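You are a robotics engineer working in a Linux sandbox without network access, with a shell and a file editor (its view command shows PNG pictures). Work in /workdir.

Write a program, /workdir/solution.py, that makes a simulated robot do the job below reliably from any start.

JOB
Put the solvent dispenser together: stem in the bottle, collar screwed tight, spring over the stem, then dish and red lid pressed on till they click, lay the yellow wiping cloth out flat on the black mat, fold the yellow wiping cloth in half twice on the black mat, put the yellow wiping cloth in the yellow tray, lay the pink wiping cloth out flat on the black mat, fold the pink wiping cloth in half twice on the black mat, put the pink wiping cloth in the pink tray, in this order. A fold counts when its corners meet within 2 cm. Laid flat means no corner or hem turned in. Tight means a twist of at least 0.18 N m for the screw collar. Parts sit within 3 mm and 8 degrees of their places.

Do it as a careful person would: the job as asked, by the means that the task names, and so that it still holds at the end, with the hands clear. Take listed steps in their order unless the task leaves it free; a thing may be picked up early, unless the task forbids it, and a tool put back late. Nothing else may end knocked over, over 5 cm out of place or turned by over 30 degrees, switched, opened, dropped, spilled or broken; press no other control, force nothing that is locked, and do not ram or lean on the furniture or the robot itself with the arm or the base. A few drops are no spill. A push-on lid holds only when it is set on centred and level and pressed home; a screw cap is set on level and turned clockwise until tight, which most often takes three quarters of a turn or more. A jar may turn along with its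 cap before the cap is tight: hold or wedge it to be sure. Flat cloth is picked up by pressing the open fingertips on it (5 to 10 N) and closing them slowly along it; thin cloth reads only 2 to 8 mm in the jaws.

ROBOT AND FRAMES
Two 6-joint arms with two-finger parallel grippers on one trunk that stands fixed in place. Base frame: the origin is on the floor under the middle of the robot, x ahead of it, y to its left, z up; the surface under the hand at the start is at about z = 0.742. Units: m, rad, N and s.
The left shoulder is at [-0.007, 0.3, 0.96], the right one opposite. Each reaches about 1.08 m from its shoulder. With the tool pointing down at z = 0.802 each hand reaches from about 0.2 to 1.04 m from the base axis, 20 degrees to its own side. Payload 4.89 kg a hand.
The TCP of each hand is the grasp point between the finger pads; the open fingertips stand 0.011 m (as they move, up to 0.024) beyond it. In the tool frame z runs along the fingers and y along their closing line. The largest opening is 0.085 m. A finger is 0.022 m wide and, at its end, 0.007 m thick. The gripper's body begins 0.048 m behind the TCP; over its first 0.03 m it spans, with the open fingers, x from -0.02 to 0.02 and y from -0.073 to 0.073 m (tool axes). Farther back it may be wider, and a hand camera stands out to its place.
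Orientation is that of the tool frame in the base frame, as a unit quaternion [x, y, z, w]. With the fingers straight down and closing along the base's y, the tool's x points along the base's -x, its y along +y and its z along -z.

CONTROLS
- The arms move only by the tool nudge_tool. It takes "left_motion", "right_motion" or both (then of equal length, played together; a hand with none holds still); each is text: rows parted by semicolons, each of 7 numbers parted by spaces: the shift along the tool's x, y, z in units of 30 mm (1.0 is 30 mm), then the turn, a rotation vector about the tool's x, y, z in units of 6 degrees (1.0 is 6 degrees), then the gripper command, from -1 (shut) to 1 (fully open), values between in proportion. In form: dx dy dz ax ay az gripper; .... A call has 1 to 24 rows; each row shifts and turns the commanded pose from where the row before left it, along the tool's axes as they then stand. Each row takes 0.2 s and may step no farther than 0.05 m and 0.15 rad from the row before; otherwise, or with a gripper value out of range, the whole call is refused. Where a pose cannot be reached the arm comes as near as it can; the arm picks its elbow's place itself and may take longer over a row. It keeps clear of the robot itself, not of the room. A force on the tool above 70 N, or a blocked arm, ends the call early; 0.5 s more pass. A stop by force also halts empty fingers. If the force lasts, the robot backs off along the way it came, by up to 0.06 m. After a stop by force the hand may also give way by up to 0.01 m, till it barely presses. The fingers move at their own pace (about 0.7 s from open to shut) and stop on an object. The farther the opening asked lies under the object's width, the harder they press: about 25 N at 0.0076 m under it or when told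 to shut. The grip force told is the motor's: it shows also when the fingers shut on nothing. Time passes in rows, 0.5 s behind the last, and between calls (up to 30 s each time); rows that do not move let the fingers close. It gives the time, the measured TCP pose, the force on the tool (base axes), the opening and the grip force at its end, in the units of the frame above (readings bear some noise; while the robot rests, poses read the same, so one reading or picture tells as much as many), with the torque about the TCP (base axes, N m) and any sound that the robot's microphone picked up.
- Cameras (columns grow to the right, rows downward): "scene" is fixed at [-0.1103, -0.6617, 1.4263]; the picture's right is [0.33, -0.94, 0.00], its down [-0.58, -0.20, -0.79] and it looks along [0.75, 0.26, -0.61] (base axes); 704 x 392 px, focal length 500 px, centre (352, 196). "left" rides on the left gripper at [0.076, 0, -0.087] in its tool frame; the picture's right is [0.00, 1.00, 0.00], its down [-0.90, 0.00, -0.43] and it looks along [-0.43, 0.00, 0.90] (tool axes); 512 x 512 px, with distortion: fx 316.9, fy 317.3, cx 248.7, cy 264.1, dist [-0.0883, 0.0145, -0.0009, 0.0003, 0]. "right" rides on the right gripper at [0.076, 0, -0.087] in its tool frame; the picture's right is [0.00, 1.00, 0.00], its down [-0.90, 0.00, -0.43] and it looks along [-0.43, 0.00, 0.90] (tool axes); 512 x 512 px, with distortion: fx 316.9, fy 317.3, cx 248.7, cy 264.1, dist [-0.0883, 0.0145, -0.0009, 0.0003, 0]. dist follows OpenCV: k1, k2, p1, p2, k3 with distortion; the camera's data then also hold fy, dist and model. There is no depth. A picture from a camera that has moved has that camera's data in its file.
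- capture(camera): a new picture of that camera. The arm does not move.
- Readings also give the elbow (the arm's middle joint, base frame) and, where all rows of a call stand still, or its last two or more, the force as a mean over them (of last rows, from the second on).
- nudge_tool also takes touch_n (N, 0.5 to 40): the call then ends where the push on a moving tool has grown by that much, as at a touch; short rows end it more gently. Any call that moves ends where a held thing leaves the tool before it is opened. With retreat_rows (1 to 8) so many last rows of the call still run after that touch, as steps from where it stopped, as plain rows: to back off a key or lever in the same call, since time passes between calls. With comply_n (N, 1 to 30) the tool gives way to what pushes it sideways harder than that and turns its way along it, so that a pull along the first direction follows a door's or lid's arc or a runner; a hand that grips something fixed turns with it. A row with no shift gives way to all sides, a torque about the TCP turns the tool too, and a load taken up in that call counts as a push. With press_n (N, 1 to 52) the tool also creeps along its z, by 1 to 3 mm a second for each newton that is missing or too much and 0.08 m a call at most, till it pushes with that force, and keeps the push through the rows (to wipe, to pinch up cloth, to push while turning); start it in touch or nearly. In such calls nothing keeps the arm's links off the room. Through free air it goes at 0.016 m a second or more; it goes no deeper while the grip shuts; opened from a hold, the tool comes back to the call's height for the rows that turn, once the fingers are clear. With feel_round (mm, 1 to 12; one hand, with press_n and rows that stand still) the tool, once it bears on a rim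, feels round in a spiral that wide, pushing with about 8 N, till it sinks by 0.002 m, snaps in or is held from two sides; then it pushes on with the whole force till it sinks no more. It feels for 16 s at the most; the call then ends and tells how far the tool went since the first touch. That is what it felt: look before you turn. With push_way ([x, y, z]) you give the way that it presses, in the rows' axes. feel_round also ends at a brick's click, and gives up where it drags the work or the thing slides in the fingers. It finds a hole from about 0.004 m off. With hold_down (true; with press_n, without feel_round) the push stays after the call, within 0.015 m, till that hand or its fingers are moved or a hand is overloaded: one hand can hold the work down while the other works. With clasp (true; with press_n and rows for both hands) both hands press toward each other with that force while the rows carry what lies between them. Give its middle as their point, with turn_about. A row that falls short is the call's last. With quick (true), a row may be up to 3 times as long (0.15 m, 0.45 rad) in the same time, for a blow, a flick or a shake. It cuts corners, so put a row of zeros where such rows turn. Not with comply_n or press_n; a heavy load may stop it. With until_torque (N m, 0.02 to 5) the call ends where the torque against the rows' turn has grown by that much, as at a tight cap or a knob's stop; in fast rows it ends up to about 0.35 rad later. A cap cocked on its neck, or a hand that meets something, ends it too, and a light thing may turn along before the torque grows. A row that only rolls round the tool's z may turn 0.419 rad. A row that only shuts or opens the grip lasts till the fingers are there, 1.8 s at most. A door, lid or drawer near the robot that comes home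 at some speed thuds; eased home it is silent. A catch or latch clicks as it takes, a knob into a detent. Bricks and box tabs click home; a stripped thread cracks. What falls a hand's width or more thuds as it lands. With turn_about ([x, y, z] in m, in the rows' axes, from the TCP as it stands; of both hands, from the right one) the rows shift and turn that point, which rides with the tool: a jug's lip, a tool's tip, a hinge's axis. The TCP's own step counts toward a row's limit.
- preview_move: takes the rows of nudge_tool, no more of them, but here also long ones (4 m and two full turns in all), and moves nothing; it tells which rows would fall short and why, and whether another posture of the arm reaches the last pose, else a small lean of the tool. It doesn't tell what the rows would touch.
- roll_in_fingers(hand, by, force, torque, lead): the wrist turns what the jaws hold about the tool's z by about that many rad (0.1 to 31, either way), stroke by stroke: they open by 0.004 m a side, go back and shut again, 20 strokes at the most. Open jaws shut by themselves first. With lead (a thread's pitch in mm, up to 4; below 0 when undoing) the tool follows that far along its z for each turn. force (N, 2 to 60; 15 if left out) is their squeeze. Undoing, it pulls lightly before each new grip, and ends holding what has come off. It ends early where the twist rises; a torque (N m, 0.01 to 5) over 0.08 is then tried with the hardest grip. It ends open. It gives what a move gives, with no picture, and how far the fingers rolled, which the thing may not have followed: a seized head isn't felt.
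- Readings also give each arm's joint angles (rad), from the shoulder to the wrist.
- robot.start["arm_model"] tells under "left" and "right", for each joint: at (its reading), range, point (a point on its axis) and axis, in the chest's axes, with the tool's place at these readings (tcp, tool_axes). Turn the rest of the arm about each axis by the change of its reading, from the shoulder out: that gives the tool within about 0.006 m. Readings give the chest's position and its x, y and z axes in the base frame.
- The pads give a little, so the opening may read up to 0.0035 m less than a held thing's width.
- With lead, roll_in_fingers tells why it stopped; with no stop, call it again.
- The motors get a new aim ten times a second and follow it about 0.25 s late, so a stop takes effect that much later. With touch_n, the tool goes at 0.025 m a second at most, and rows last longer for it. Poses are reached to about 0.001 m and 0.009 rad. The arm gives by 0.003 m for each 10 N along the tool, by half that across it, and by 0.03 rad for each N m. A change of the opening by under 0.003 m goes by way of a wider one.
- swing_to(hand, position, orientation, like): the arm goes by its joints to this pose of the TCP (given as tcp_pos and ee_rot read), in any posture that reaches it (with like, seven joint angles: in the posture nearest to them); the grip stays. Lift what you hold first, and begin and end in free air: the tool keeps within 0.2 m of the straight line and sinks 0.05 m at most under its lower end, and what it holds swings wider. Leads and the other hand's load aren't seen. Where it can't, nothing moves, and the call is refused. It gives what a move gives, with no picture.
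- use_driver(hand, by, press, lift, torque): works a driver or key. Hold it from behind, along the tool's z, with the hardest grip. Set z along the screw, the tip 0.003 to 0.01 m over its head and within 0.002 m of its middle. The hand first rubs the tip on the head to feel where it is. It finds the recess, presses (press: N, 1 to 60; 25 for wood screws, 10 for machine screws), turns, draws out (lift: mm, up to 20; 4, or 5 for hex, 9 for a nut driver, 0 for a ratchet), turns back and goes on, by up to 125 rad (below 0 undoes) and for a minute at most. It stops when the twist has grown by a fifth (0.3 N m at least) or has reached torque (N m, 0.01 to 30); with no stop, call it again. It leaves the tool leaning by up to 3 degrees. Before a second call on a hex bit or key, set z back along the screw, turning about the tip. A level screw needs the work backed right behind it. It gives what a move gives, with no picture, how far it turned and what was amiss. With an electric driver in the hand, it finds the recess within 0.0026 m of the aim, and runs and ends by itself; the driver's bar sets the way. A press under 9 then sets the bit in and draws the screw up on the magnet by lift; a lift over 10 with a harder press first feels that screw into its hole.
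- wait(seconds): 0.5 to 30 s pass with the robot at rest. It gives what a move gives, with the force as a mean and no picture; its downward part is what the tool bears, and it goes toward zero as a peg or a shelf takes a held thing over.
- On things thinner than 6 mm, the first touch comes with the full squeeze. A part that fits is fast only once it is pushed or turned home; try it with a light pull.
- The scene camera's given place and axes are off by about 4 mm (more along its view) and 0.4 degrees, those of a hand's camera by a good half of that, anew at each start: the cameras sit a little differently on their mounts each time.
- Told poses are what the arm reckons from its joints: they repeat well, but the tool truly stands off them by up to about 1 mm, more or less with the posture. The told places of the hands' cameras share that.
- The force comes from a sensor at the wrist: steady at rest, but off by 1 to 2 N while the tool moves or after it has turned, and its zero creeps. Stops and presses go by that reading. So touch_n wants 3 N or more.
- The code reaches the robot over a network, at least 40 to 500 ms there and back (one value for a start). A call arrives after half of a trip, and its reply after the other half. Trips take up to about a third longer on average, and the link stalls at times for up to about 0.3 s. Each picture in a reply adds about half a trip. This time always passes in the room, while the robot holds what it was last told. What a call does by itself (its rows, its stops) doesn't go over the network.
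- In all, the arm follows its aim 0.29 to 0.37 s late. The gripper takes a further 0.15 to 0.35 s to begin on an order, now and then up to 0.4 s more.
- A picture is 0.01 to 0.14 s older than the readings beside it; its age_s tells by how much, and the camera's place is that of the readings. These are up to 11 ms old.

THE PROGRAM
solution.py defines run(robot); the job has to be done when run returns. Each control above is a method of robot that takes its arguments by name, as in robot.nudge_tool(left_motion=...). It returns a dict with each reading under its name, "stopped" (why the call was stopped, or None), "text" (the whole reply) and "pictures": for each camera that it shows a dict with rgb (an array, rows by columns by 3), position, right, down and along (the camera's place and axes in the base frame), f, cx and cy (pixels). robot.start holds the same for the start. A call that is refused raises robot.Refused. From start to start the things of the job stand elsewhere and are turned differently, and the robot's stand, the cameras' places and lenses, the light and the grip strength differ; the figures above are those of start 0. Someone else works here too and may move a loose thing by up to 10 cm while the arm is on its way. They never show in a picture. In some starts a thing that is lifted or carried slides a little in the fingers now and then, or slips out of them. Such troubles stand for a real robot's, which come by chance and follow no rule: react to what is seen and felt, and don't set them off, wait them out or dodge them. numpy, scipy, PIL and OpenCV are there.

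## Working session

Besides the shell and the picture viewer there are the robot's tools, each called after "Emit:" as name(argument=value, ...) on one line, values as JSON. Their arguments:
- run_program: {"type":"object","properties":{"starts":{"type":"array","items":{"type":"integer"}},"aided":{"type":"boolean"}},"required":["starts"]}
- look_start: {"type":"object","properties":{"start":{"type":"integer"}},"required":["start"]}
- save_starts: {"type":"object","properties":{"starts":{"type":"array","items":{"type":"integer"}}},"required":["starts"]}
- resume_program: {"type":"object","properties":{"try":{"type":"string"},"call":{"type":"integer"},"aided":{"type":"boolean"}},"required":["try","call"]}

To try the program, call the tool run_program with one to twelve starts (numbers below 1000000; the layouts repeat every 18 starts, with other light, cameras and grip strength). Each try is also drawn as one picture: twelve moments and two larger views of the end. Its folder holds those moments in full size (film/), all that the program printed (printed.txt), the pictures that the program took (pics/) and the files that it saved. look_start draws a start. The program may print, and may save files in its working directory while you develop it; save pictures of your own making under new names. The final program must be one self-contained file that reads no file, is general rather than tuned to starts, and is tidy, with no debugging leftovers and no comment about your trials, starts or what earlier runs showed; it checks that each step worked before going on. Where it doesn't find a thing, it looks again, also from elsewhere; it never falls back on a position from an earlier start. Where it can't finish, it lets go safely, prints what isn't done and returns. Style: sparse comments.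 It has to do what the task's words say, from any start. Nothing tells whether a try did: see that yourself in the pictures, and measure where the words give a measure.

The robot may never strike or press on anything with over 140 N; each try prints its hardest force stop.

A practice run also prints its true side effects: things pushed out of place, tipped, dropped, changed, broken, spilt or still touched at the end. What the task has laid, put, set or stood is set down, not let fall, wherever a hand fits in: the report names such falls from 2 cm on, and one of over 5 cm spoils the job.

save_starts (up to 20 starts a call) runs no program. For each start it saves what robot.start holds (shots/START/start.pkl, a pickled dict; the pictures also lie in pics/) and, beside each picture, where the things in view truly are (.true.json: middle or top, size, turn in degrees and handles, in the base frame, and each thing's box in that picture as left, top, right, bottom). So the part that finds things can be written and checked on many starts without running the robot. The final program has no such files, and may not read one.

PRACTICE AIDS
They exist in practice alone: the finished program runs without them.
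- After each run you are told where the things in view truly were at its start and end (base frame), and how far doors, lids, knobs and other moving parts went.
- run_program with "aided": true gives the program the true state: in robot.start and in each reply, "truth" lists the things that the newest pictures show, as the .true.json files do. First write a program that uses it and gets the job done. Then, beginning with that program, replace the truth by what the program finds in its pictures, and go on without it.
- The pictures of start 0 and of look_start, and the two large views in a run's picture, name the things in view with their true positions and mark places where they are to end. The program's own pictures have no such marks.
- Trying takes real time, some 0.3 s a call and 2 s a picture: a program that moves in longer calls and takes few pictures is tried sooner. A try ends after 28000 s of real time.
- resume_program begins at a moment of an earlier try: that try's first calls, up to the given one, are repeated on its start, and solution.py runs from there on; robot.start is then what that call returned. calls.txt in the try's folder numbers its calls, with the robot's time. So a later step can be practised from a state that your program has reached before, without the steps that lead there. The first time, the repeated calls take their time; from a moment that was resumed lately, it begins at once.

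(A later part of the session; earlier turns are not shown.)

```bash
cd /workdir && cat src/base.py src/rig.py src/main.py src/p.py src/cdbg.py mock.py story.py
```

```text
import math

import cv2
import numpy as np
from scipy import ndimage
from scipy.optimize import least_squares
from scipy.spatial.transform import Rotation

TABLE_Z = 0.740
MAT_Z = 0.742
MAT_SIDE = 0.35
TABLE_TINT = np.array([0.86, 1.0, 0.865])
UP = np.array([0.0, 0.0, 1.0])
GAP_MAX = 0.085
GIVE = 0.0003
TIME_LIMIT = 2000
HANDS = ("left", "right")
FINGER_OUTLINE = ((0, 450), (140, 450), (95, 345), (95, 295), (145, 295), (265, 385), (265, 515), (0, 515))


class Trouble(Exception):
    """A step did not work."""


def vec(*v):
    return np.array(v, float)


def unit(v):
    v = np.asarray(v, float)
    return v / (np.linalg.norm(v) + 1e-12)


def norm(v):
    return float(np.linalg.norm(v))


def at(p, z):
    return vec(p[0], p[1], z)


def heading(a):
    return vec(math.cos(a), math.sin(a), 0.0)


def bearing(v):
    return math.atan2(v[1], v[0])


def wrap(a):
    return (a + math.pi) % (2 * math.pi) - math.pi


def turn(rv):
    return Rotation.from_rotvec(rv).as_matrix()


def rotvec(R):
    return Rotation.from_matrix(R).as_rotvec()


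def down(yaw=0.0, pitch=0.0, roll=0.0):
    """Tool orientation: fingers down, the camera looking along yaw; pitch lifts the fingers that way."""
    return turn(UP * yaw) @ turn(vec(0, -pitch, 0)) @ turn(vec(roll, 0, 0)) @ np.diag([-1.0, 1.0, -1.0])


def angles(R):
    """The yaw, pitch and roll from which down() makes R."""
    M = R @ np.diag([-1.0, 1.0, -1.0])
    return vec(math.atan2(M[1, 0], M[0, 0]), math.asin(np.clip(M[2, 0], -1, 1)), math.atan2(M[2, 1], M[2, 2]))


def tip_length(opening):
    """How far the fingertips stand beyond the TCP."""
    return float(np.interp(opening, (0, 0.02, 0.04, 0.06, 0.085), (0.0237, 0.0237, 0.022, 0.0185, 0.0105)))


def lean(R, toward, angle):
    """R, tipped so that the fingers point by angle toward a level direction."""
    return turn(np.cross(-UP, unit(at(toward, 0))) * angle) @ R


def hand_points(opening):
    """Points on the fingers, the gripper's body and the camera, in the tool frame."""
    tip = tip_length(opening)
    out = []
    for back in np.arange(0, 0.075, 0.008):
        outer = np.interp(back, (0.015, 0.06), (opening / 2 + 0.008, 0.05 + 0.27 * opening))
        out += [(x, side * y, tip - back) for x in (-0.013, 0, 0.013) for side in (-1, 1) for y in (opening / 2, outer)]
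    out += [(x, y, -0.048) for x in (-0.02, 0.02) for y in np.linspace(-0.065, 0.065, 9)]
    for a in np.arange(12) * math.pi / 6:
        out += [(0.042 * math.cos(a), 0.042 * math.sin(a), -0.075)]
        out += [(0.076 + r * math.cos(a), r * math.sin(a), -0.075) for r in (0.012, 0.028)]
    return np.array(out)


class Kinematics:
    """Forward and inverse kinematics of one arm."""

    def __init__(self, model, chest):
        keep = [i for i, a in enumerate(model["axis"]) if norm(a) > 0.5]
        self.keep = keep
        self.home = np.array(model["at"])[keep]
        self.range = np.array(model["range"])[keep]
        self.point = np.array(model["point"])[keep] + chest
        self.axis = np.array([unit(model["axis"][i]) for i in keep])
        self.tcp = np.array(model["tcp"]) + chest
        self.tool = Rotation.from_matrix(np.array(model["tool_axes"]).T).as_matrix()
        self.spin = -np.sign(self.axis[-1] @ self.tool[:, 2])

    def forward(self, q):
        R, t = np.eye(3), np.zeros(3)
        points, axes = [], []
        for p, a, d in zip(self.point, self.axis, q - self.home):
            points.append(R @ p + t)
            axes.append(R @ a)
            J = cv2.Rodrigues(a * d)[0]
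            t = t + R @ (p - J @ p)
            R = R @ J
        return R @ self.tcp + t, R @ self.tool, np.array(points), np.array(axes)

    def inverse(self, p, R, q):
        """The joint angles for a pose, followed from q; None if they are out of reach or range."""
        q = np.array(q, float)
        for _ in range(60):
            pc, Rc, points, axes = self.forward(q)
            e = np.r_[p - pc, 0.3 * cv2.Rodrigues(R @ Rc.T)[0].ravel()]
            if norm(e) < 3e-4:
                inside = (q > self.range[:, 0] + 0.04) & (q < self.range[:, 1] - 0.04)
                return q if inside.all() else None
            J = np.vstack([np.cross(axes, pc - points).T, 0.3 * axes.T])
            dq = np.linalg.solve(J.T @ J + 1e-4 * np.eye(6), J.T @ e)
            q += dq * min(1.0, 0.35 / np.abs(dq).max())
            q[2] = max(q[2], 0.02)
        return None


def white_balance(rgb):
    """Colour gains from a picture taken straight down: roughly by the gripper's grey body, then by the table."""
    body = rgb[492:510, 190:320].mean((0, 1)) + 0.5
    gains = body[1] / body
    smooth = cv2.blur(rgb, (5, 5)) * gains + 0.5
    tint = smooth / smooth[..., 1:2]
    table = (np.abs(tint - TABLE_TINT).max(-1) < 0.1) & (smooth[..., 1] > 110)
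    return gains * TABLE_TINT / np.median(tint[table], 0) if table.mean() > 0.02 else gains


class View:
    """One picture with its camera."""

    def __init__(self, data, gains=1.0):
        self.rgb = np.clip(data["rgb"] * gains, 0, 255).astype(np.uint8)
        self.K = np.array([[data["f"], 0, data["cx"]], [0, data.get("fy", data["f"]), data["cy"]], [0, 0, 1.0]])
        self.dist = np.array(data.get("dist", np.zeros(5)), float)
        self.pos = np.array(data["position"], float)
        self.R = Rotation.from_matrix(np.array([data["right"], data["down"], data["along"]]).T).as_matrix()
        self.shades = Shades(self.rgb)
        self.free = np.ones(self.rgb.shape[:2], np.float32)
        for side in (1, -1):
            cv2.fillPoly(self.free, [np.array([(252 + side * u, v) for u, v in FINGER_OUTLINE])], 0)

    def project(self, P):
        P = np.asarray(P, float)
        c = (P - self.pos) @ self.R
        z = np.maximum(c[..., 2], 1e-3)
        x, y = np.clip(c[..., 0] / z, -2, 2), np.clip(c[..., 1] / z, -2, 2)
        k1, k2, p1, p2, k3 = self.dist
        r2 = x * x + y * y
        s = 1 + r2 * (k1 + r2 * (k2 + r2 * k3))
        u = x * s + 2 * p1 * x * y + p2 * (r2 + 2 * x * x)
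        v = y * s + p1 * (r2 + 2 * y * y) + 2 * p2 * x * y
        return np.stack([self.K[0, 0] * u + self.K[0, 2], self.K[1, 1] * v + self.K[1, 2]], -1)

    def rays(self, uv):
        uv = np.asarray(uv, float)
        n = cv2.undistortPointsIter(uv.reshape(-1, 1, 2), self.K, self.dist, None, None, (3, 15, 1e-8)).reshape(-1, 2)
        return (np.c_[n, np.ones(len(n))] @ self.R.T).reshape(uv.shape[:-1] + (3,))

    def on_level(self, uv, z):
        r = self.rays(uv)
        return self.pos + r * ((z - self.pos[2]) / np.minimum(r[..., 2:], -1e-6))

    def between(self, P, z):
        """Where the lines of sight to points pass the height z."""
        return self.pos + (P - self.pos) * (self.pos[2] - z) / (self.pos[2] - P[..., 2:])

    def sample(self, image, P, how=cv2.INTER_LINEAR):
        uv = self.project(P).astype(np.float32)
        return cv2.remap(image, uv[..., 0], uv[..., 1], how)


class Rig:
    """Moves the arms along paths given in the base frame and takes the pictures."""

    def __init__(self, robot):
        self.robot = robot
        self.now = robot.start
        chest = np.array(robot.start["chest position"])
        self.kin = {h: Kinematics(robot.start["arm_model"][h], chest) for h in HANDS}
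        self.opening = {h: self.gap(h) for h in HANDS}
        self.bias = {h: np.zeros(3) for h in HANDS}
        self.gains = {h: white_balance(robot.start["pictures"][h]["rgb"]) for h in HANDS}
        self.pushing = {h: 0 for h in HANDS}
        self.snaps = self.bumps = 0
        self.short = False
        self.wall = math.inf
        self.seed = {h: self.joints(h) for h in HANDS}
        for h in HANDS:
            middle = self.kin[h].inverse(vec(0.62, 0.25 if h == "left" else -0.35, 0.95), down(), self.seed[h])
            self.seed[h] = self.seed[h] if middle is None else middle

    def pose(self, hand):
        return np.array(self.now[hand + "_tcp_pos"]), Rotation.from_quat(self.now[hand + "_ee_rot"]).as_matrix()

    def gap(self, hand):
        return self.now[hand + "_finger_gap"]

    def force(self, hand):
        return np.array(self.now[hand + "_ft_force"])

    def joints(self, hand):
        return np.array(self.now[hand + "_joint angles"])[self.kin[hand].keep]

    def twist(self, hand):
        return self.now[hand + "_torque"][2]

    def call(self, name, **args):
        try:
            self.now = getattr(self.robot, name)(**args)
        except self.robot.Refused as why:
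            raise Trouble("a move was refused: %s" % why)
        self.snaps += "snap" in self.now["text"]
        self.short = "out of reach" in self.now["text"]
        self.bumps += "passed its limit" in (self.now["stopped"] or "")
        if self.bumps > 2:
            self.bumps = 0
            raise Trouble("the arm keeps running into something")
        return self.now

    def check_time(self):
        if self.now["time_s"] > TIME_LIMIT:
            raise Trouble("there were too many attempts")

    def look(self, hand):
        shot = self.robot.capture(camera=hand)
        self.shot = shot  #D
        view = View(shot["pictures"][hand], self.gains[hand])
        view.pos -= self.pose(hand)[1] @ self.bias[hand]
        return view

    def reaches(self, hand, p, R, opening=GAP_MAX):
        foremost = max((hand_points(opening) @ R[0]).max(), 0.058 - 0.12 * R[0, 2], 0.058 - 0.36 * R[0, 2])
        if p[0] + foremost > self.wall - 0.004:
            return False
        kin = self.kin[hand]
        yaw, pitch, roll = angles(R)
        q = kin.inverse(p, R, self.seed[hand] + vec(0, 0, 0, 0, 0, kin.spin * yaw))
        return q is not None and q[2] > 0.25

    def leaning(self, hand, p, R, opening=GAP_MAX):
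        """The pose, leant outward as far as the arm needs to reach it and to stay off the wall."""
        for angle in np.radians(np.arange(0, 60, 3)):
            leant = lean(R, p - self.kin[hand].point[0], angle)
            if self.reaches(hand, p, leant, opening):
                return p, leant
        raise Trouble("a place is out of reach")

    def rows(self, hand, poses):
        p, R = self.pose(hand)
        out = []
        for p1, R1, opening in poses:
            grip = np.clip(2 * opening / GAP_MAX - 1, -1, 1)
            row = np.r_[R.T @ (p1 - p) / 0.03, rotvec(R.T @ R1) / math.radians(6), grip]
            out.append(" ".join("%.4f" % v for v in row))
            p, R = p1, R1
        return out

    def play(self, paths, step=0.045, swing=0.135, spin=0.4, **options):
        """paths: for each hand, equally many waypoints (position, orientation[, opening]), played together."""
        poses = {h: [] for h in paths}
        last = {h: (self.pose(h)[0], angles(self.pose(h)[1])) for h in paths}
        for marks in zip(*paths.values()):
            goals = {h: (m[0], angles(m[1])) for h, m in zip(paths, marks)}
            count = 1
            for h, (p, e) in goals.items():
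                d = np.abs(e - last[h][1])
                way = norm(p - last[h][0])
                most = spin if way + d[1] + d[2] + abs(e[1]) + abs(e[2]) < 1e-6 else swing
                count = max(count, math.ceil(way / step), math.ceil(math.hypot(d[0] + d[2], d[1]) / most))
            for h, m in zip(paths, marks):
                (p0, e0), (p1, e1) = last[h], goals[h]
                if len(m) > 2:
                    self.opening[h] = m[2]
                poses[h] += [(p0 + t * (p1 - p0), down(*(e0 + t * (e1 - e0))), self.opening[h])
                             for t in np.arange(1, count + 1) / count]
            last = goals
        total = len(next(iter(poses.values())))
        size = math.ceil(total / math.ceil(total / 24))
        rows = {h: self.rows(h, poses[h]) for h in paths}
        for i in range(0, total, size):
            self.call("nudge_tool", **{h + "_motion": ";".join(rows[h][i:i + size]) for h in paths}, **options)
            if self.now["stopped"] or self.short:
                break
        return self.now["stopped"]

    def move(self, hand, *marks, **options):
        return self.play({hand: marks}, **options)

    def grip(self, hand, opening):
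        self.opening[hand] = opening
        self.call("nudge_tool", **{hand + "_motion": "0 0 0 0 0 0 %.4f" % np.clip(2 * opening / GAP_MAX - 1, -1, 1)})
        return self.gap(hand)

    def press(self, hand, force, rows=3, **options):
        p, R = self.pose(hand)
        self.pushing[hand] = force
        return self.move(hand, *[(p, R)] * rows, press_n=force, push_way=[float(v) for v in R.T @ -UP], **options)

    def roll(self, hand, angle, force):
        """Turns the tool clockwise round its own axis while it presses."""
        count = math.ceil(angle / 0.25)
        row = "0 0 0 0 0 %.4f %.4f" % (angle / count / math.radians(6), 2 * self.opening[hand] / GAP_MAX - 1)
        self.call("nudge_tool", **{hand + "_motion": ";".join([row] * count)}, press_n=force)

    def ease(self, hand):
        """Takes the push of the last press off."""
        p, R = self.pose(hand)
        if self.pushing[hand]:
            self.move(hand, (p + UP * GIVE * self.pushing[hand], R))
        self.pushing[hand] = 0


def clear_hands(rig):
    """Opens the hands and takes them up and away from the work."""
    for hand in HANDS:
        p, R = rig.pose(hand)
        rig.grip(hand, min(GAP_MAX, rig.gap(hand) + 0.03))
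        rig.move(hand, rig.leaning(hand, at(p, max(p[2], 0.96)), R, rig.gap(hand)), PARK[hand])


def run(robot):
    rig = Rig(robot)
    todo = ["the dispenser", "the yellow cloth", "the pink cloth"]
    try:
        dispenser = Dispenser(rig, find_the_mat(rig))
        log("mat", dispenser.mat)  #D
        dispenser.assemble()
        todo.pop(0)
        log("DISPENSER DONE", rig.now["time_s"])  #D
        for colour in ("yellow", "pink"):
            Cloth(rig, dispenser.mat, colour, dispenser.towers()).put_away()
            todo.pop(0)
            log("CLOTH DONE", colour, rig.now["time_s"])  #D
    except Trouble as why:
        print("Not done: %s, because %s." % (", ".join(todo), why))
        log("FAILED", why, rig.now["time_s"])  #D
    try:
        clear_hands(rig)
    except Trouble as why:
        print("The hands are not clear, because %s." % why)
TIME_LIMIT = 950


def ctruth(rig, colour):
    return truth(rig.shot, colour + " wiping cloth")


def draw(rig, colour, o, tag, marks=()):
    t = ctruth(rig, colour)
    keep(rig, tag)
    if t: log("  T", tag, t["own_corners"], t["lies_open"], t["top_z"], {k: v for k, v in t.items() if k not in ("name", "centre", "corners", "top_z", "own_corners", "lies_open", "box")} or "")
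    if o is None: return
    pl = o.plan
    im = pl.of(pl.view.rgb).copy()
    px = lambda p: tuple(int(round(x)) for x in pl.pixel(p))
    for i, p, into, ang in o.corners():
        cv2.circle(im, px(p), 5, (0, 255, 255), 1); cv2.putText(im, "%d" % math.degrees(ang), px(p), 0, 0.5, (255, 255, 255), 1)
    for k, c in enumerate(t["own_corners"] if t else []):
        cv2.circle(im, px(c), 4, ((255, 0, 0), (0, 0, 255))[k % 2], -1)
    for m in marks: cv2.circle(im, px(m), 6, (0, 255, 0), 2)
    cv2.putText(im, "%.2f a%.2f" % (t["lies_open"] if t else -1, o.area / CLOTH_SIDE ** 2), (5, len(im) - 10), 0, 1, (255, 255, 255), 2)
    save(tag, im)


def scene(rig, colour, tag):
    r = rig.robot.capture(camera="scene")
    t = truth(r, colour + " wiping cloth")
    if t: log("  S", tag, t["own_corners"], t["lies_open"], t["top_z"])
    save(tag, r["pictures"]["scene"]["rgb"])


def flip(rig, colour, v, tag, uv=None):
    t = ctruth(rig, colour)
    im = v.rgb.copy()
    for k, c in enumerate(t["own_corners"] if t else []):
        q = tuple(int(x) for x in v.project(c)); cv2.circle(im, q, 4, ((255, 0, 0), (0, 0, 255))[k % 2], -1)
    if uv is not None: cv2.circle(im, (int(uv[0]), int(uv[1])), 7, (0, 255, 255), 1)
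    if t: log("  H", tag, t["own_corners"])
    save(tag, im[::-1, ::-1])


def corners_now(c, tag):
    t = truth(c.rig.now, c.colour + " wiping cloth")
    if not t: return log("  ?", tag)
    C = np.array(t["own_corners"])
    k = np.argmin(C[:, 2])
    D = C[:, None] - C
    log("  %-8s" % tag, np.round(1000 * (np.delete(C, k, 0) - C[k])).astype(int).tolist(), "spread %.0f/%.0f" % (1000 * np.linalg.norm(D[..., :2], axis=-1).max(), 1000 * np.linalg.norm(D, axis=-1).max()), "K", np.round(C[k], 3).tolist(), "top", t["top_z"], "open", t["lies_open"], "gap", c.rig.gap("right"))


def packet(c, tag, corners, apart):
    t = ctruth(c.rig, c.colour)
    if t:
        C = np.array(t["own_corners"])
        C = C[np.argsort(C[:, 2])]
        D = C[:, None] - C
        log("  PACKET", tag, np.round(1000 * (C[1:] - C[0])).astype(int).tolist(), "spread %.0f/est%.0f" % (1000 * np.linalg.norm(D[..., :2], axis=-1).max(), 1000 * apart), "seen", np.round(1000 * (corners - C[0, :2])).astype(int).tolist(), "top", t["top_z"], "open", t["lies_open"], c.rig.now["time_s"])
    else:
        log("  PACKET", tag, "spread ?/est%.0f" % (1000 * apart), c.rig.now["time_s"])
import pickle,os,copy
from off import *
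from scipy.spatial.transform import Rotation as Rot
class Fake:
    class Refused(Exception): pass
    def __init__(s,n,pic):
        s.start=pickle.load(open(f'/workdir/shots/{n}/start.pkl','rb')); s.now={k:v for k,v in s.start.items() if k!='pictures'}; s.pic=load(pic); s.t=0
        s.now['text']=''; s.now['stopped']=None
    def nudge_tool(s,**a):
        n=dict(s.now)
        for h in ('left','right'):
            if h+'_motion' not in a: continue
            p=np.array(n[h+'_tcp_pos']); R=Rot.from_quat(n[h+'_ee_rot']).as_matrix()
            rows=[list(map(float,r.split())) for r in a[h+'_motion'].split(';')]
            assert len(rows)<=24
            for r in rows:
                d=np.array(r[:3])*.03; w=np.array(r[3:6])*np.radians(6); k=3 if a.get('quick') else 1
                if np.linalg.norm(d)>.05*k or np.linalg.norm(w)>(.419 if np.linalg.norm(d)+np.abs(w[:2]).sum()<1e-9 else .15*k): raise s.Refused(str(r))
                p=p+R@d; R=R@Rot.from_rotvec(w).as_matrix()
            n[h+'_tcp_pos']=np.round(p,4).tolist(); n[h+'_ee_rot']=Rot.from_matrix(R).as_quat().tolist(); n[h+'_finger_gap']=max(getattr(s,'min',.003),(r[6]+1)*.0425)
        s.t+=.2*len(rows)+.7; n['time_s']=round(s.t,1); s.now=n; return n
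    def capture(s,camera):
        return dict(s.now,pictures={camera:s.pic},truth=s.pic['truth'])
import sys,glob,re
# one line per run: the sequence of steps
for r in sorted(glob.glob('runs/%s*'%sys.argv[1])):
    out=[]; op=None
    for l in open(r+'/log.txt'):
        w=l.split() or ['']
        if l.startswith('  T'):
            m=re.search(r'\]\] ([\d.]+)',l); 
            out.append({'lay':'','heap':'PICK','fold1':'F1','fold2':'F2'}.get(w[1],w[1])+('(%s)'%m.group(1).lstrip('0') if w[1]=='lay' else ''))
        elif w[0]=='took': out.append(w[1][0]+('A' if w[2]=='0.014' else 'Q')+('' if float(w[3])>=.0008 else '-'))
        elif w[0]=='closed' and w[1]=='0.032': out.append('RELAY')
        elif w[0]=='pinched' and min(eval(l[8:]))<=.0012: out.append('miss')
        elif w[0]=='unroll': out.append('unroll')
        elif w[0]=='scooped': out.append('sc%.1f'%(1000*float(w[2])))
        elif w[0] in('TROUBLE','FAILED'): out.append('!!'+' '.join(w[1:])[-42:]+'!!')
        elif w[0]=='end': out.append('END '+re.search(r'spread (\S+)',l).group(1))
        elif w[0]=='PACKET': out.append(w[1]+' '+re.search(r'spread (\S+)',l).group(1))
        elif w[0]=='rub': out.append('RUB')
        elif w[0]=='behind' and w[1]=='True': out.append('BEHIND')
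        elif w[0]=='LOST': out.append(l.strip())
        elif w[0] in('DISPENSER','CLOTH'): out.append('['+l.strip()+']\n   ')
        elif w[0]=='DONE': out.append(l.strip())
    print(r[9:],' '.join(out))
```

```bash
cd /workdir && cat src/csee.py src/dbg.py
```

```text
CLOTH_SIDE = 0.278
TRAY_SIDE = 0.19
TRAY_Z = 0.744
RIM_Z = 0.77
PACKET_Z = 0.75


class Outline:
    """The outline of a cloth that lies on the table, counter-clockwise in steps of a millimetre."""

    def __init__(self, plan, contour):
        self.plan = plan
        self.mask = cv2.drawContours(np.zeros(plan.seen.shape, np.uint8), [contour], 0, 1, -1)
        self.area = cv2.contourArea(contour) * plan.cell ** 2
        self.whole = not (cv2.dilate(self.mask, np.ones((5, 5))) & ~plan.seen).any()
        pts = plan.world(ndimage.gaussian_filter1d(contour[:, 0].astype(float), 1.5, axis=0, mode="wrap"))
        s = np.r_[0, np.cumsum(np.linalg.norm(np.diff(pts, axis=0), axis=1))]
        pts = np.stack([np.interp(np.arange(0, s[-1], 0.001), s, pts[:, k]) for k in range(3)], -1)
        self.points = pts if np.cross(pts, np.roll(pts, -1, 0))[:, 2].sum() > 0 else pts[::-1]
        self.middle = plan.P[self.mask > 0].mean(0)
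        self.depth = cv2.distanceTransform(self.mask, cv2.DIST_L2, 5) * plan.cell

    def bend(self, arm):
        a, b = self.points - np.roll(self.points, arm, 0), np.roll(self.points, -arm, 0) - self.points
        return np.arctan2(np.cross(a, b)[:, 2], (a * b).sum(1))

    def inset(self, p):
        """How far inside the outline a point lies."""
        j, i = np.clip(np.round(self.plan.pixel(p)).astype(int), 0, len(self.depth) - 1)
        return float(self.depth[i, j])

    def outset(self, p):
        """How far outside the outline a point lies."""
        return float(np.linalg.norm((self.points - p)[:, :2], axis=1).min())

    def box(self):
        """The four corners of the smallest rectangle round the outline: near left, near right, far right, far left."""
        pts = np.array([at(p, MAT_Z) for p in cv2.boxPoints(cv2.minAreaRect(self.points[:, :2].astype(np.float32)))])
        return pts[np.argsort([(bearing(p - pts.mean(0)) - math.pi / 2) % (2 * math.pi) for p in pts])]

    def quad(self):
        """The outline's four outermost points, in the same order."""
        nl, nr, _, fl = self.box()
        left, ahead = unit(nl - nr), unit(fl - nl)
        return self.points[[np.argmax(self.points @ (i * left + j * ahead)) for i, j in ((1, -1), (-1, -1), (-1, 1), (1, 1))]]

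    def tips(self):
        """Where the hems, drawn on straight, meet at the four corners."""
        out = []
        for corner in self.quad():
            i = np.argmin(np.linalg.norm(self.points - corner, axis=1))
            runs = [np.take(self.points, i + k * np.arange(35, 100), 0, mode="wrap") for k in (-1, 1)]
            (p, a), (q, b) = [(run.mean(0), np.linalg.svd(run - run.mean(0), full_matrices=False)[2][0]) for run in runs]
            out.append(p + a * np.cross(q - p, b)[2] / (np.cross(a, b)[2] + 1e-9))
        return out

    def misfit(self, width, depth):
        """How far the outline is from a rectangle of that size."""
        quad, box = self.quad(), self.box()
        size = vec(width, depth, width, depth)
        short = size - np.linalg.norm(quad - np.roll(quad, -1, 0), axis=1)
        long = np.linalg.norm(box - np.roll(box, -1, 0), axis=1) - size
        dent = max(cv2.pointPolygonTest(quad[:, :2].astype(np.float32), (p[0], p[1]), True) for p in self.points[::3])
        log("misfit short", np.round(short * 1000), "long", np.round(long[:2] * 1000), "dent", round(dent * 1000), "area", self.area / width / depth, self.whole)  #D
        return max(short.max(), long.max() - 0.002, dent, (width * depth - self.area) / width)

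    def fold_misfit(self, width, depth):
        """The same for a folded cloth, of which only the far corners have to be whole."""
        nl, nr, fr, fl = self.box()
        long = max(norm(nl - nr) - width, 1.2 * (norm(nl - fl) - depth))
        log("fold misfit", np.round(1000 * vec(norm(nl - nr) - width, norm(nl - fl) - depth, self.outset(fl), self.outset(fr))), "area", self.area / width / depth)  #D
        return max(long, self.outset(fl) - 0.002, (self.outset(fr) - 0.002) * (width > depth), (width * depth - self.area) / width * 0.7)

    def corners(self):
        """(index, point, way into the cloth, angle) for each corner of the outline."""
        wide = self.bend(35)
        both = wide + self.bend(10)
        out = []
        for i in np.flatnonzero((both == ndimage.maximum_filter1d(both, 31, mode="wrap")) & (wide > 0.7)):
            p = self.points[i]
            a, b = (unit(self.points[(i + k) % len(self.points)] - p) for k in (-45, 45))
            out.append((i, p, unit(a + b), math.acos(np.clip(a @ b, -1, 1))))
        return out

    def hems(self):
        """(misfit, left corner, right corner) for the stretches on the near side that may be a whole hem."""
        out = []
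        for i, p, _, a in self.corners():
            for j, q, _, b in self.corners():
                if 0.2 < norm(p - q) < 0.31 and 1.05 < bearing(p - q) < 2.65:
                    between = np.roll(self.points, -i, 0)[:(j - i) % len(self.points)]
                    bow = np.abs(np.cross(between - p, unit(q - p))[:, 2]).max()
                    skew = abs(a - math.pi / 2) + abs(b - math.pi / 2)
                    out.append((abs(norm(p - q) - CLOTH_SIDE) / 0.02 + bow / 0.02 + skew / 0.4, p, q))
        return sorted(out, key=lambda hem: hem[0])


class Tray:
    """Where a tray stands."""

    def __init__(self, box):
        self.middle = at(box.mean(0), TRAY_Z)
        self.skew = wrap(4 * bearing(box[1] - box[0])) / 4

    def beyond(self, P):
        """How far points lie outside the rim."""
        return np.abs((P - self.middle) @ turn(UP * self.skew))[..., :2].max(-1) - TRAY_SIDE / 2

    def rim(self):
        """The rim as a row of upright cylinders."""
        return [(self.middle + (heading(a) + heading(a + math.pi / 2) * k) * TRAY_SIDE / 2, 0.005, RIM_Z)
                for a in self.skew + np.arange(4) * math.pi / 2 for k in np.linspace(-1, 1, 12)]


def patches(view, colour, plan, allowed=True):
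    mask = ((plan.of(getattr(view.shades, colour)) > 0.5) & plan.seen & allowed).astype(np.uint8)
    mask = cv2.morphologyEx(mask, cv2.MORPH_OPEN, np.ones((3, 3)))
    contours = cv2.findContours(mask, cv2.RETR_EXTERNAL, cv2.CHAIN_APPROX_NONE)[0]
    return sorted((c for c in contours if cv2.contourArea(c) * plan.cell ** 2 > 0.003), key=cv2.contourArea, reverse=True)


def find_cloth(view, colour, near, tray):
    plan = Plan(view, near, 0.3, MAT_Z + 0.003, 0.001)
    found = patches(view, colour, plan, np.minimum(tray.beyond(plan.P), tray.beyond(view.between(plan.P, RIM_Z))) > 0.008)
    return Outline(plan, found[0]) if found else None


def find_tray(view, colour, near):
    plan = Plan(view, near, 0.34, RIM_Z, 0.0015)
    for c in patches(view, colour, plan):
        rect = cv2.minAreaRect(c)
        if all(-0.01 < side * plan.cell - TRAY_SIDE < 0.025 for side in rect[1]) and cv2.contourArea(c) > 0.93 * np.prod(rect[1]):
            return Tray(plan.world(cv2.boxPoints(rect)))
    return None


def layer_corners(view, colour, near, skew, tray):
    """The far left corners of a folded cloth that show from above, the top layer's first; its edges cast thin shadows."""
    cell = 0.0005
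    ahead, left = np.meshgrid(*[np.arange(0.04, -0.14, -cell)] * 2, indexing="ij")
    P = at(near, PACKET_Z) + ahead[..., None] * heading(skew) + left[..., None] * heading(skew + math.pi / 2)
    light = view.sample(np.log(view.rgb.sum(-1, np.float32) + 10), P)
    allowed = ndimage.maximum_filter(view.sample(getattr(view.shades, colour), P), 7) > 0.5
    allowed &= ndimage.minimum_filter(view.sample(view.free, P), 15) > 0.99
    allowed &= (tray.beyond(P) > 0.012) | (np.maximum(tray.beyond(P), tray.beyond(view.between(P, RIM_Z))) < -0.0105)
    edges = np.zeros(light.shape, bool)
    for k in (1, -1):
        fine, coarse = (ndimage.gaussian_filter(light, (across, 4)[::k], order=(1, 0)[::k]) for across in (1.1, 3.5))
        step = (fine - coarse) * allowed
        noise = np.median(np.abs(step[140:220, 140:220]))
        log("noise", noise)  #D
        count, labels, stats, _ = cv2.connectedComponentsWithStats((step > 0.003 + 3 * noise).astype(np.uint8))
        real = (stats[:, 2:4].max(1) * cell > 0.012) & (ndimage.maximum(step, labels, np.arange(count)) > 0.008 + 5 * noise)
        edges |= real[labels] & (labels > 0)
    side = np.array([(0.022, 0.009), (0.05, 0.028), (0.08, 0.06)])
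    wedge = cv2.fillPoly(np.zeros((161, 161), np.float32), [np.int32(np.r_[[(0, 0)], side, side[::-1, ::-1]] / cell)], 1)
    clear = cv2.filter2D(edges.astype(np.float32), -1, wedge, anchor=(0, 0), borderType=cv2.BORDER_CONSTANT) < 0.5
    top = np.argmax(np.where(clear, ahead + left, -1))
    outer = [np.argmax(np.where(edges, ahead * math.sin(a) + left * math.cos(a), -1)) for a in (0.5, 0.8, 1.1)]
    layer_corners.edges = edges  #D
    return P.reshape(-1, 3)[[top] + outer] + heading(skew + math.pi / 4) * vec(0.0015, -0.0015, -0.0015, -0.0015)[:, None]


def hanging_mask(view, colour, anchor):
    """The pixels of a cloth that hangs at anchor, and about where its lowest point is."""
    mask = cv2.morphologyEx((getattr(view.shades, colour) > 0.35).astype(np.uint8), cv2.MORPH_OPEN, np.ones((2, 2)))
    count, labels, stats, _ = cv2.connectedComponentsWithStats(mask)
    facing = unit(at(anchor - view.pos, 0))
    for label in 1 + np.argsort(-stats[1:, 4])[:4]:
        if stats[label, 4] > 300:
            rays = view.rays(np.argwhere(labels == label)[:, ::-1])
            P = view.pos + rays * (((anchor - view.pos) @ facing) / np.maximum(rays @ facing, 1e-3))[:, None]
            if P[:, 2].max() > view.pos[2] + 0.01 and norm((np.median(P, 0) - anchor)[:2]) < 0.12:
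                return labels == label, P[P[:, 2] < P[:, 2].min() + 0.003].mean(0)
    return None, None


class Hull:
    """The room that a hanging cloth can fill, from its outlines at several turns round an upright axis."""

    def __init__(self, axis, sights, low):
        g = np.arange(-0.12, 0.12, 0.003)
        self.heights = low + np.arange(-0.03, 0.11, 0.003)
        self.grid = np.stack(np.meshgrid(g, g, [0.0]), -1).reshape(-1, 3)
        self.outside = 0
        for view, mask, yaw in sights:
            away = 1 + cv2.distanceTransform((~mask).astype(np.uint8), cv2.DIST_L2, 3)
            P = at(axis, 0) + self.grid @ turn(UP * yaw).T + self.heights[:, None, None] * UP
            pixels = view.sample(away, P)
            metres = np.where(pixels < 0.9, 1, (pixels - 1) * np.linalg.norm(P - view.pos, axis=-1) / view.K[0, 0])
            self.outside = np.maximum(self.outside, metres)
        filled = self.outside.min(1) < 0.004
        self.low = self.heights[np.argmax(filled)] + 0.002 if filled.any() else None

    def ends(self, z):
        """The two ends of the level cut at z, from the axis and at yaw 0."""
        outside = self.outside[np.argmin(np.abs(self.heights - z))]
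        pts = self.grid[outside < outside.min() + 0.003]
        middle = pts.mean(0)
        way = np.linalg.svd(pts - middle, full_matrices=False)[2][0]
        along = (pts - middle) @ way
        return pts[along < along.min() + 0.004].mean(0), pts[along > along.max() - 0.004].mean(0)


def log(*a):
    with open("log.txt", "a") as f:
        print(*[np.round(x, 4).tolist() if isinstance(x, (np.ndarray, float)) else x for x in a], file=f)


def show(rig, tag="", hand="right"):
    n = rig.now
    extra = {k: v for k, v in n.items() if not k.startswith(("left_", "right_", "chest", "right joints", "left joints", "stopped", "stops so", "hardest")) and k not in ("text", "time_s", "pictures", "truth", "arm_model")}
    log(tag, hand[0], "t", n["time_s"], "p", n[hand + "_tcp_pos"], "F", n[hand + "_ft_force"], "gap", n[hand + "_finger_gap"], (n["stopped"] or "")[:90], extra or "")


def truth(reply, name):
    for t in reply.get("truth", []):
        if t["name"] == name:
            return t


def variant(robot, n):
    return int(round(robot.start["pictures"]["scene"]["position"][0] * 1e4)) % n


_saved = [0]
def save(tag, im):
    _saved[0] += 1
    cv2.imwrite("v%02d_%s.png" % (_saved[0], tag), im[:, :, ::-1] if im.ndim == 3 else im)


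import json
def shot(g, cam, tag):
    r = g.robot.capture(camera=cam)
    d = r["pictures"][cam]
    _saved[0] += 1
    name = "s%02d_%s" % (_saved[0], tag)
    cv2.imwrite(name + ".png", d["rgb"][:, :, ::-1])
    meta = {k: (v.tolist() if isinstance(v, np.ndarray) else v) for k, v in d.items() if k != "rgb"}
    meta["truth"] = r.get("truth", [])
    if cam in HANDS:
        meta["tcp"], meta["tool"] = [x.tolist() for x in g.pose(cam)]
        meta["gap"] = g.gap(cam)
    json.dump(meta, open(name + ".json", "w"), default=str)
    return View(d), r


def tell(rig, tag, h="right"):
    n = rig.now
    log(tag, n["time_s"], n[h + "_tcp_pos"], "yaw %.2f" % angles(rig.pose(h)[1])[0], "F", n[h + "_ft_force"], "Tz", n[h + "_torque"][2], "gap", n[h + "_finger_gap"], ("STOP" + n["stopped"].split(":")[1][:28] if n["stopped"] and ":" in n["stopped"] else n["stopped"] or ""), [l[:120] for l in n["text"].split("\n") if not l.startswith(("left", "right", "time", "chest", "stopped"))] or "")


def things(rig, *names):
    r = rig.robot.capture(camera="scene")
    log("   ", [(t["name"].split()[-1], t.get("centre"), t.get("yaw"), t.get("tilt")) for t in r.get("truth", []) if any(k in t["name"] for k in names)])


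def keep(g, tag):
    cam, d = next(iter(g.shot["pictures"].items()))
    _saved[0] += 1
    name = "s%02d_%s" % (_saved[0], tag)
    cv2.imwrite(name + ".png", d["rgb"][:, :, ::-1])
    meta = {k: (v.tolist() if isinstance(v, np.ndarray) else v) for k, v in d.items() if k != "rgb"}
    meta["truth"] = g.shot.get("truth", [])
    meta["tcp"], meta["tool"] = [x.tolist() for x in g.pose(cam)]
    meta["position"] = (np.array(d["position"]) - g.pose(cam)[1] @ g.bias[cam]).tolist()
    meta["gap"] = g.gap(cam)
    json.dump(meta, open(name + ".json", "w"), default=str)


_plain = Rig.call
def _traced(self, name, **args):
    n = _plain(self, name, **args)
    with open("trace.txt", "a") as f:
        for h in HANDS:
            if h + "_motion" in args or args.get("hand") == h:
                opts = {k: v for k, v in args.items() if "motion" not in k and k not in ("hand", "push_way")}
                print(n["time_s"], h[0], "n%d" % (args.get(h + "_motion", "").count(";") + 1), n[h + "_tcp_pos"], np.round(angles(self.pose(h)[1]), 2).tolist(), "F", n[h + "_ft_force"], "Tz", n[h + "_torque"][2], "gap", n[h + "_finger_gap"], n[h + "_grip_force"], opts or "",
                      (n["stopped"] or "").split(":")[-1][:45], [l[:200] for l in n["text"].split("\n") if not l.startswith(("left_", "right_", "right joints", "left joints", "time", "chest", "stopped"))] or "", file=f)
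    return n
Rig.call = _traced


def inhand(rig, name):
    p, R = rig.pose("right")
    for t in rig.shot.get("truth", []):
        if name in t["name"] and "centre" in t:
            log("inhand", name, (np.array(t["centre"]) - p) @ R, t.get("tilt"))
```

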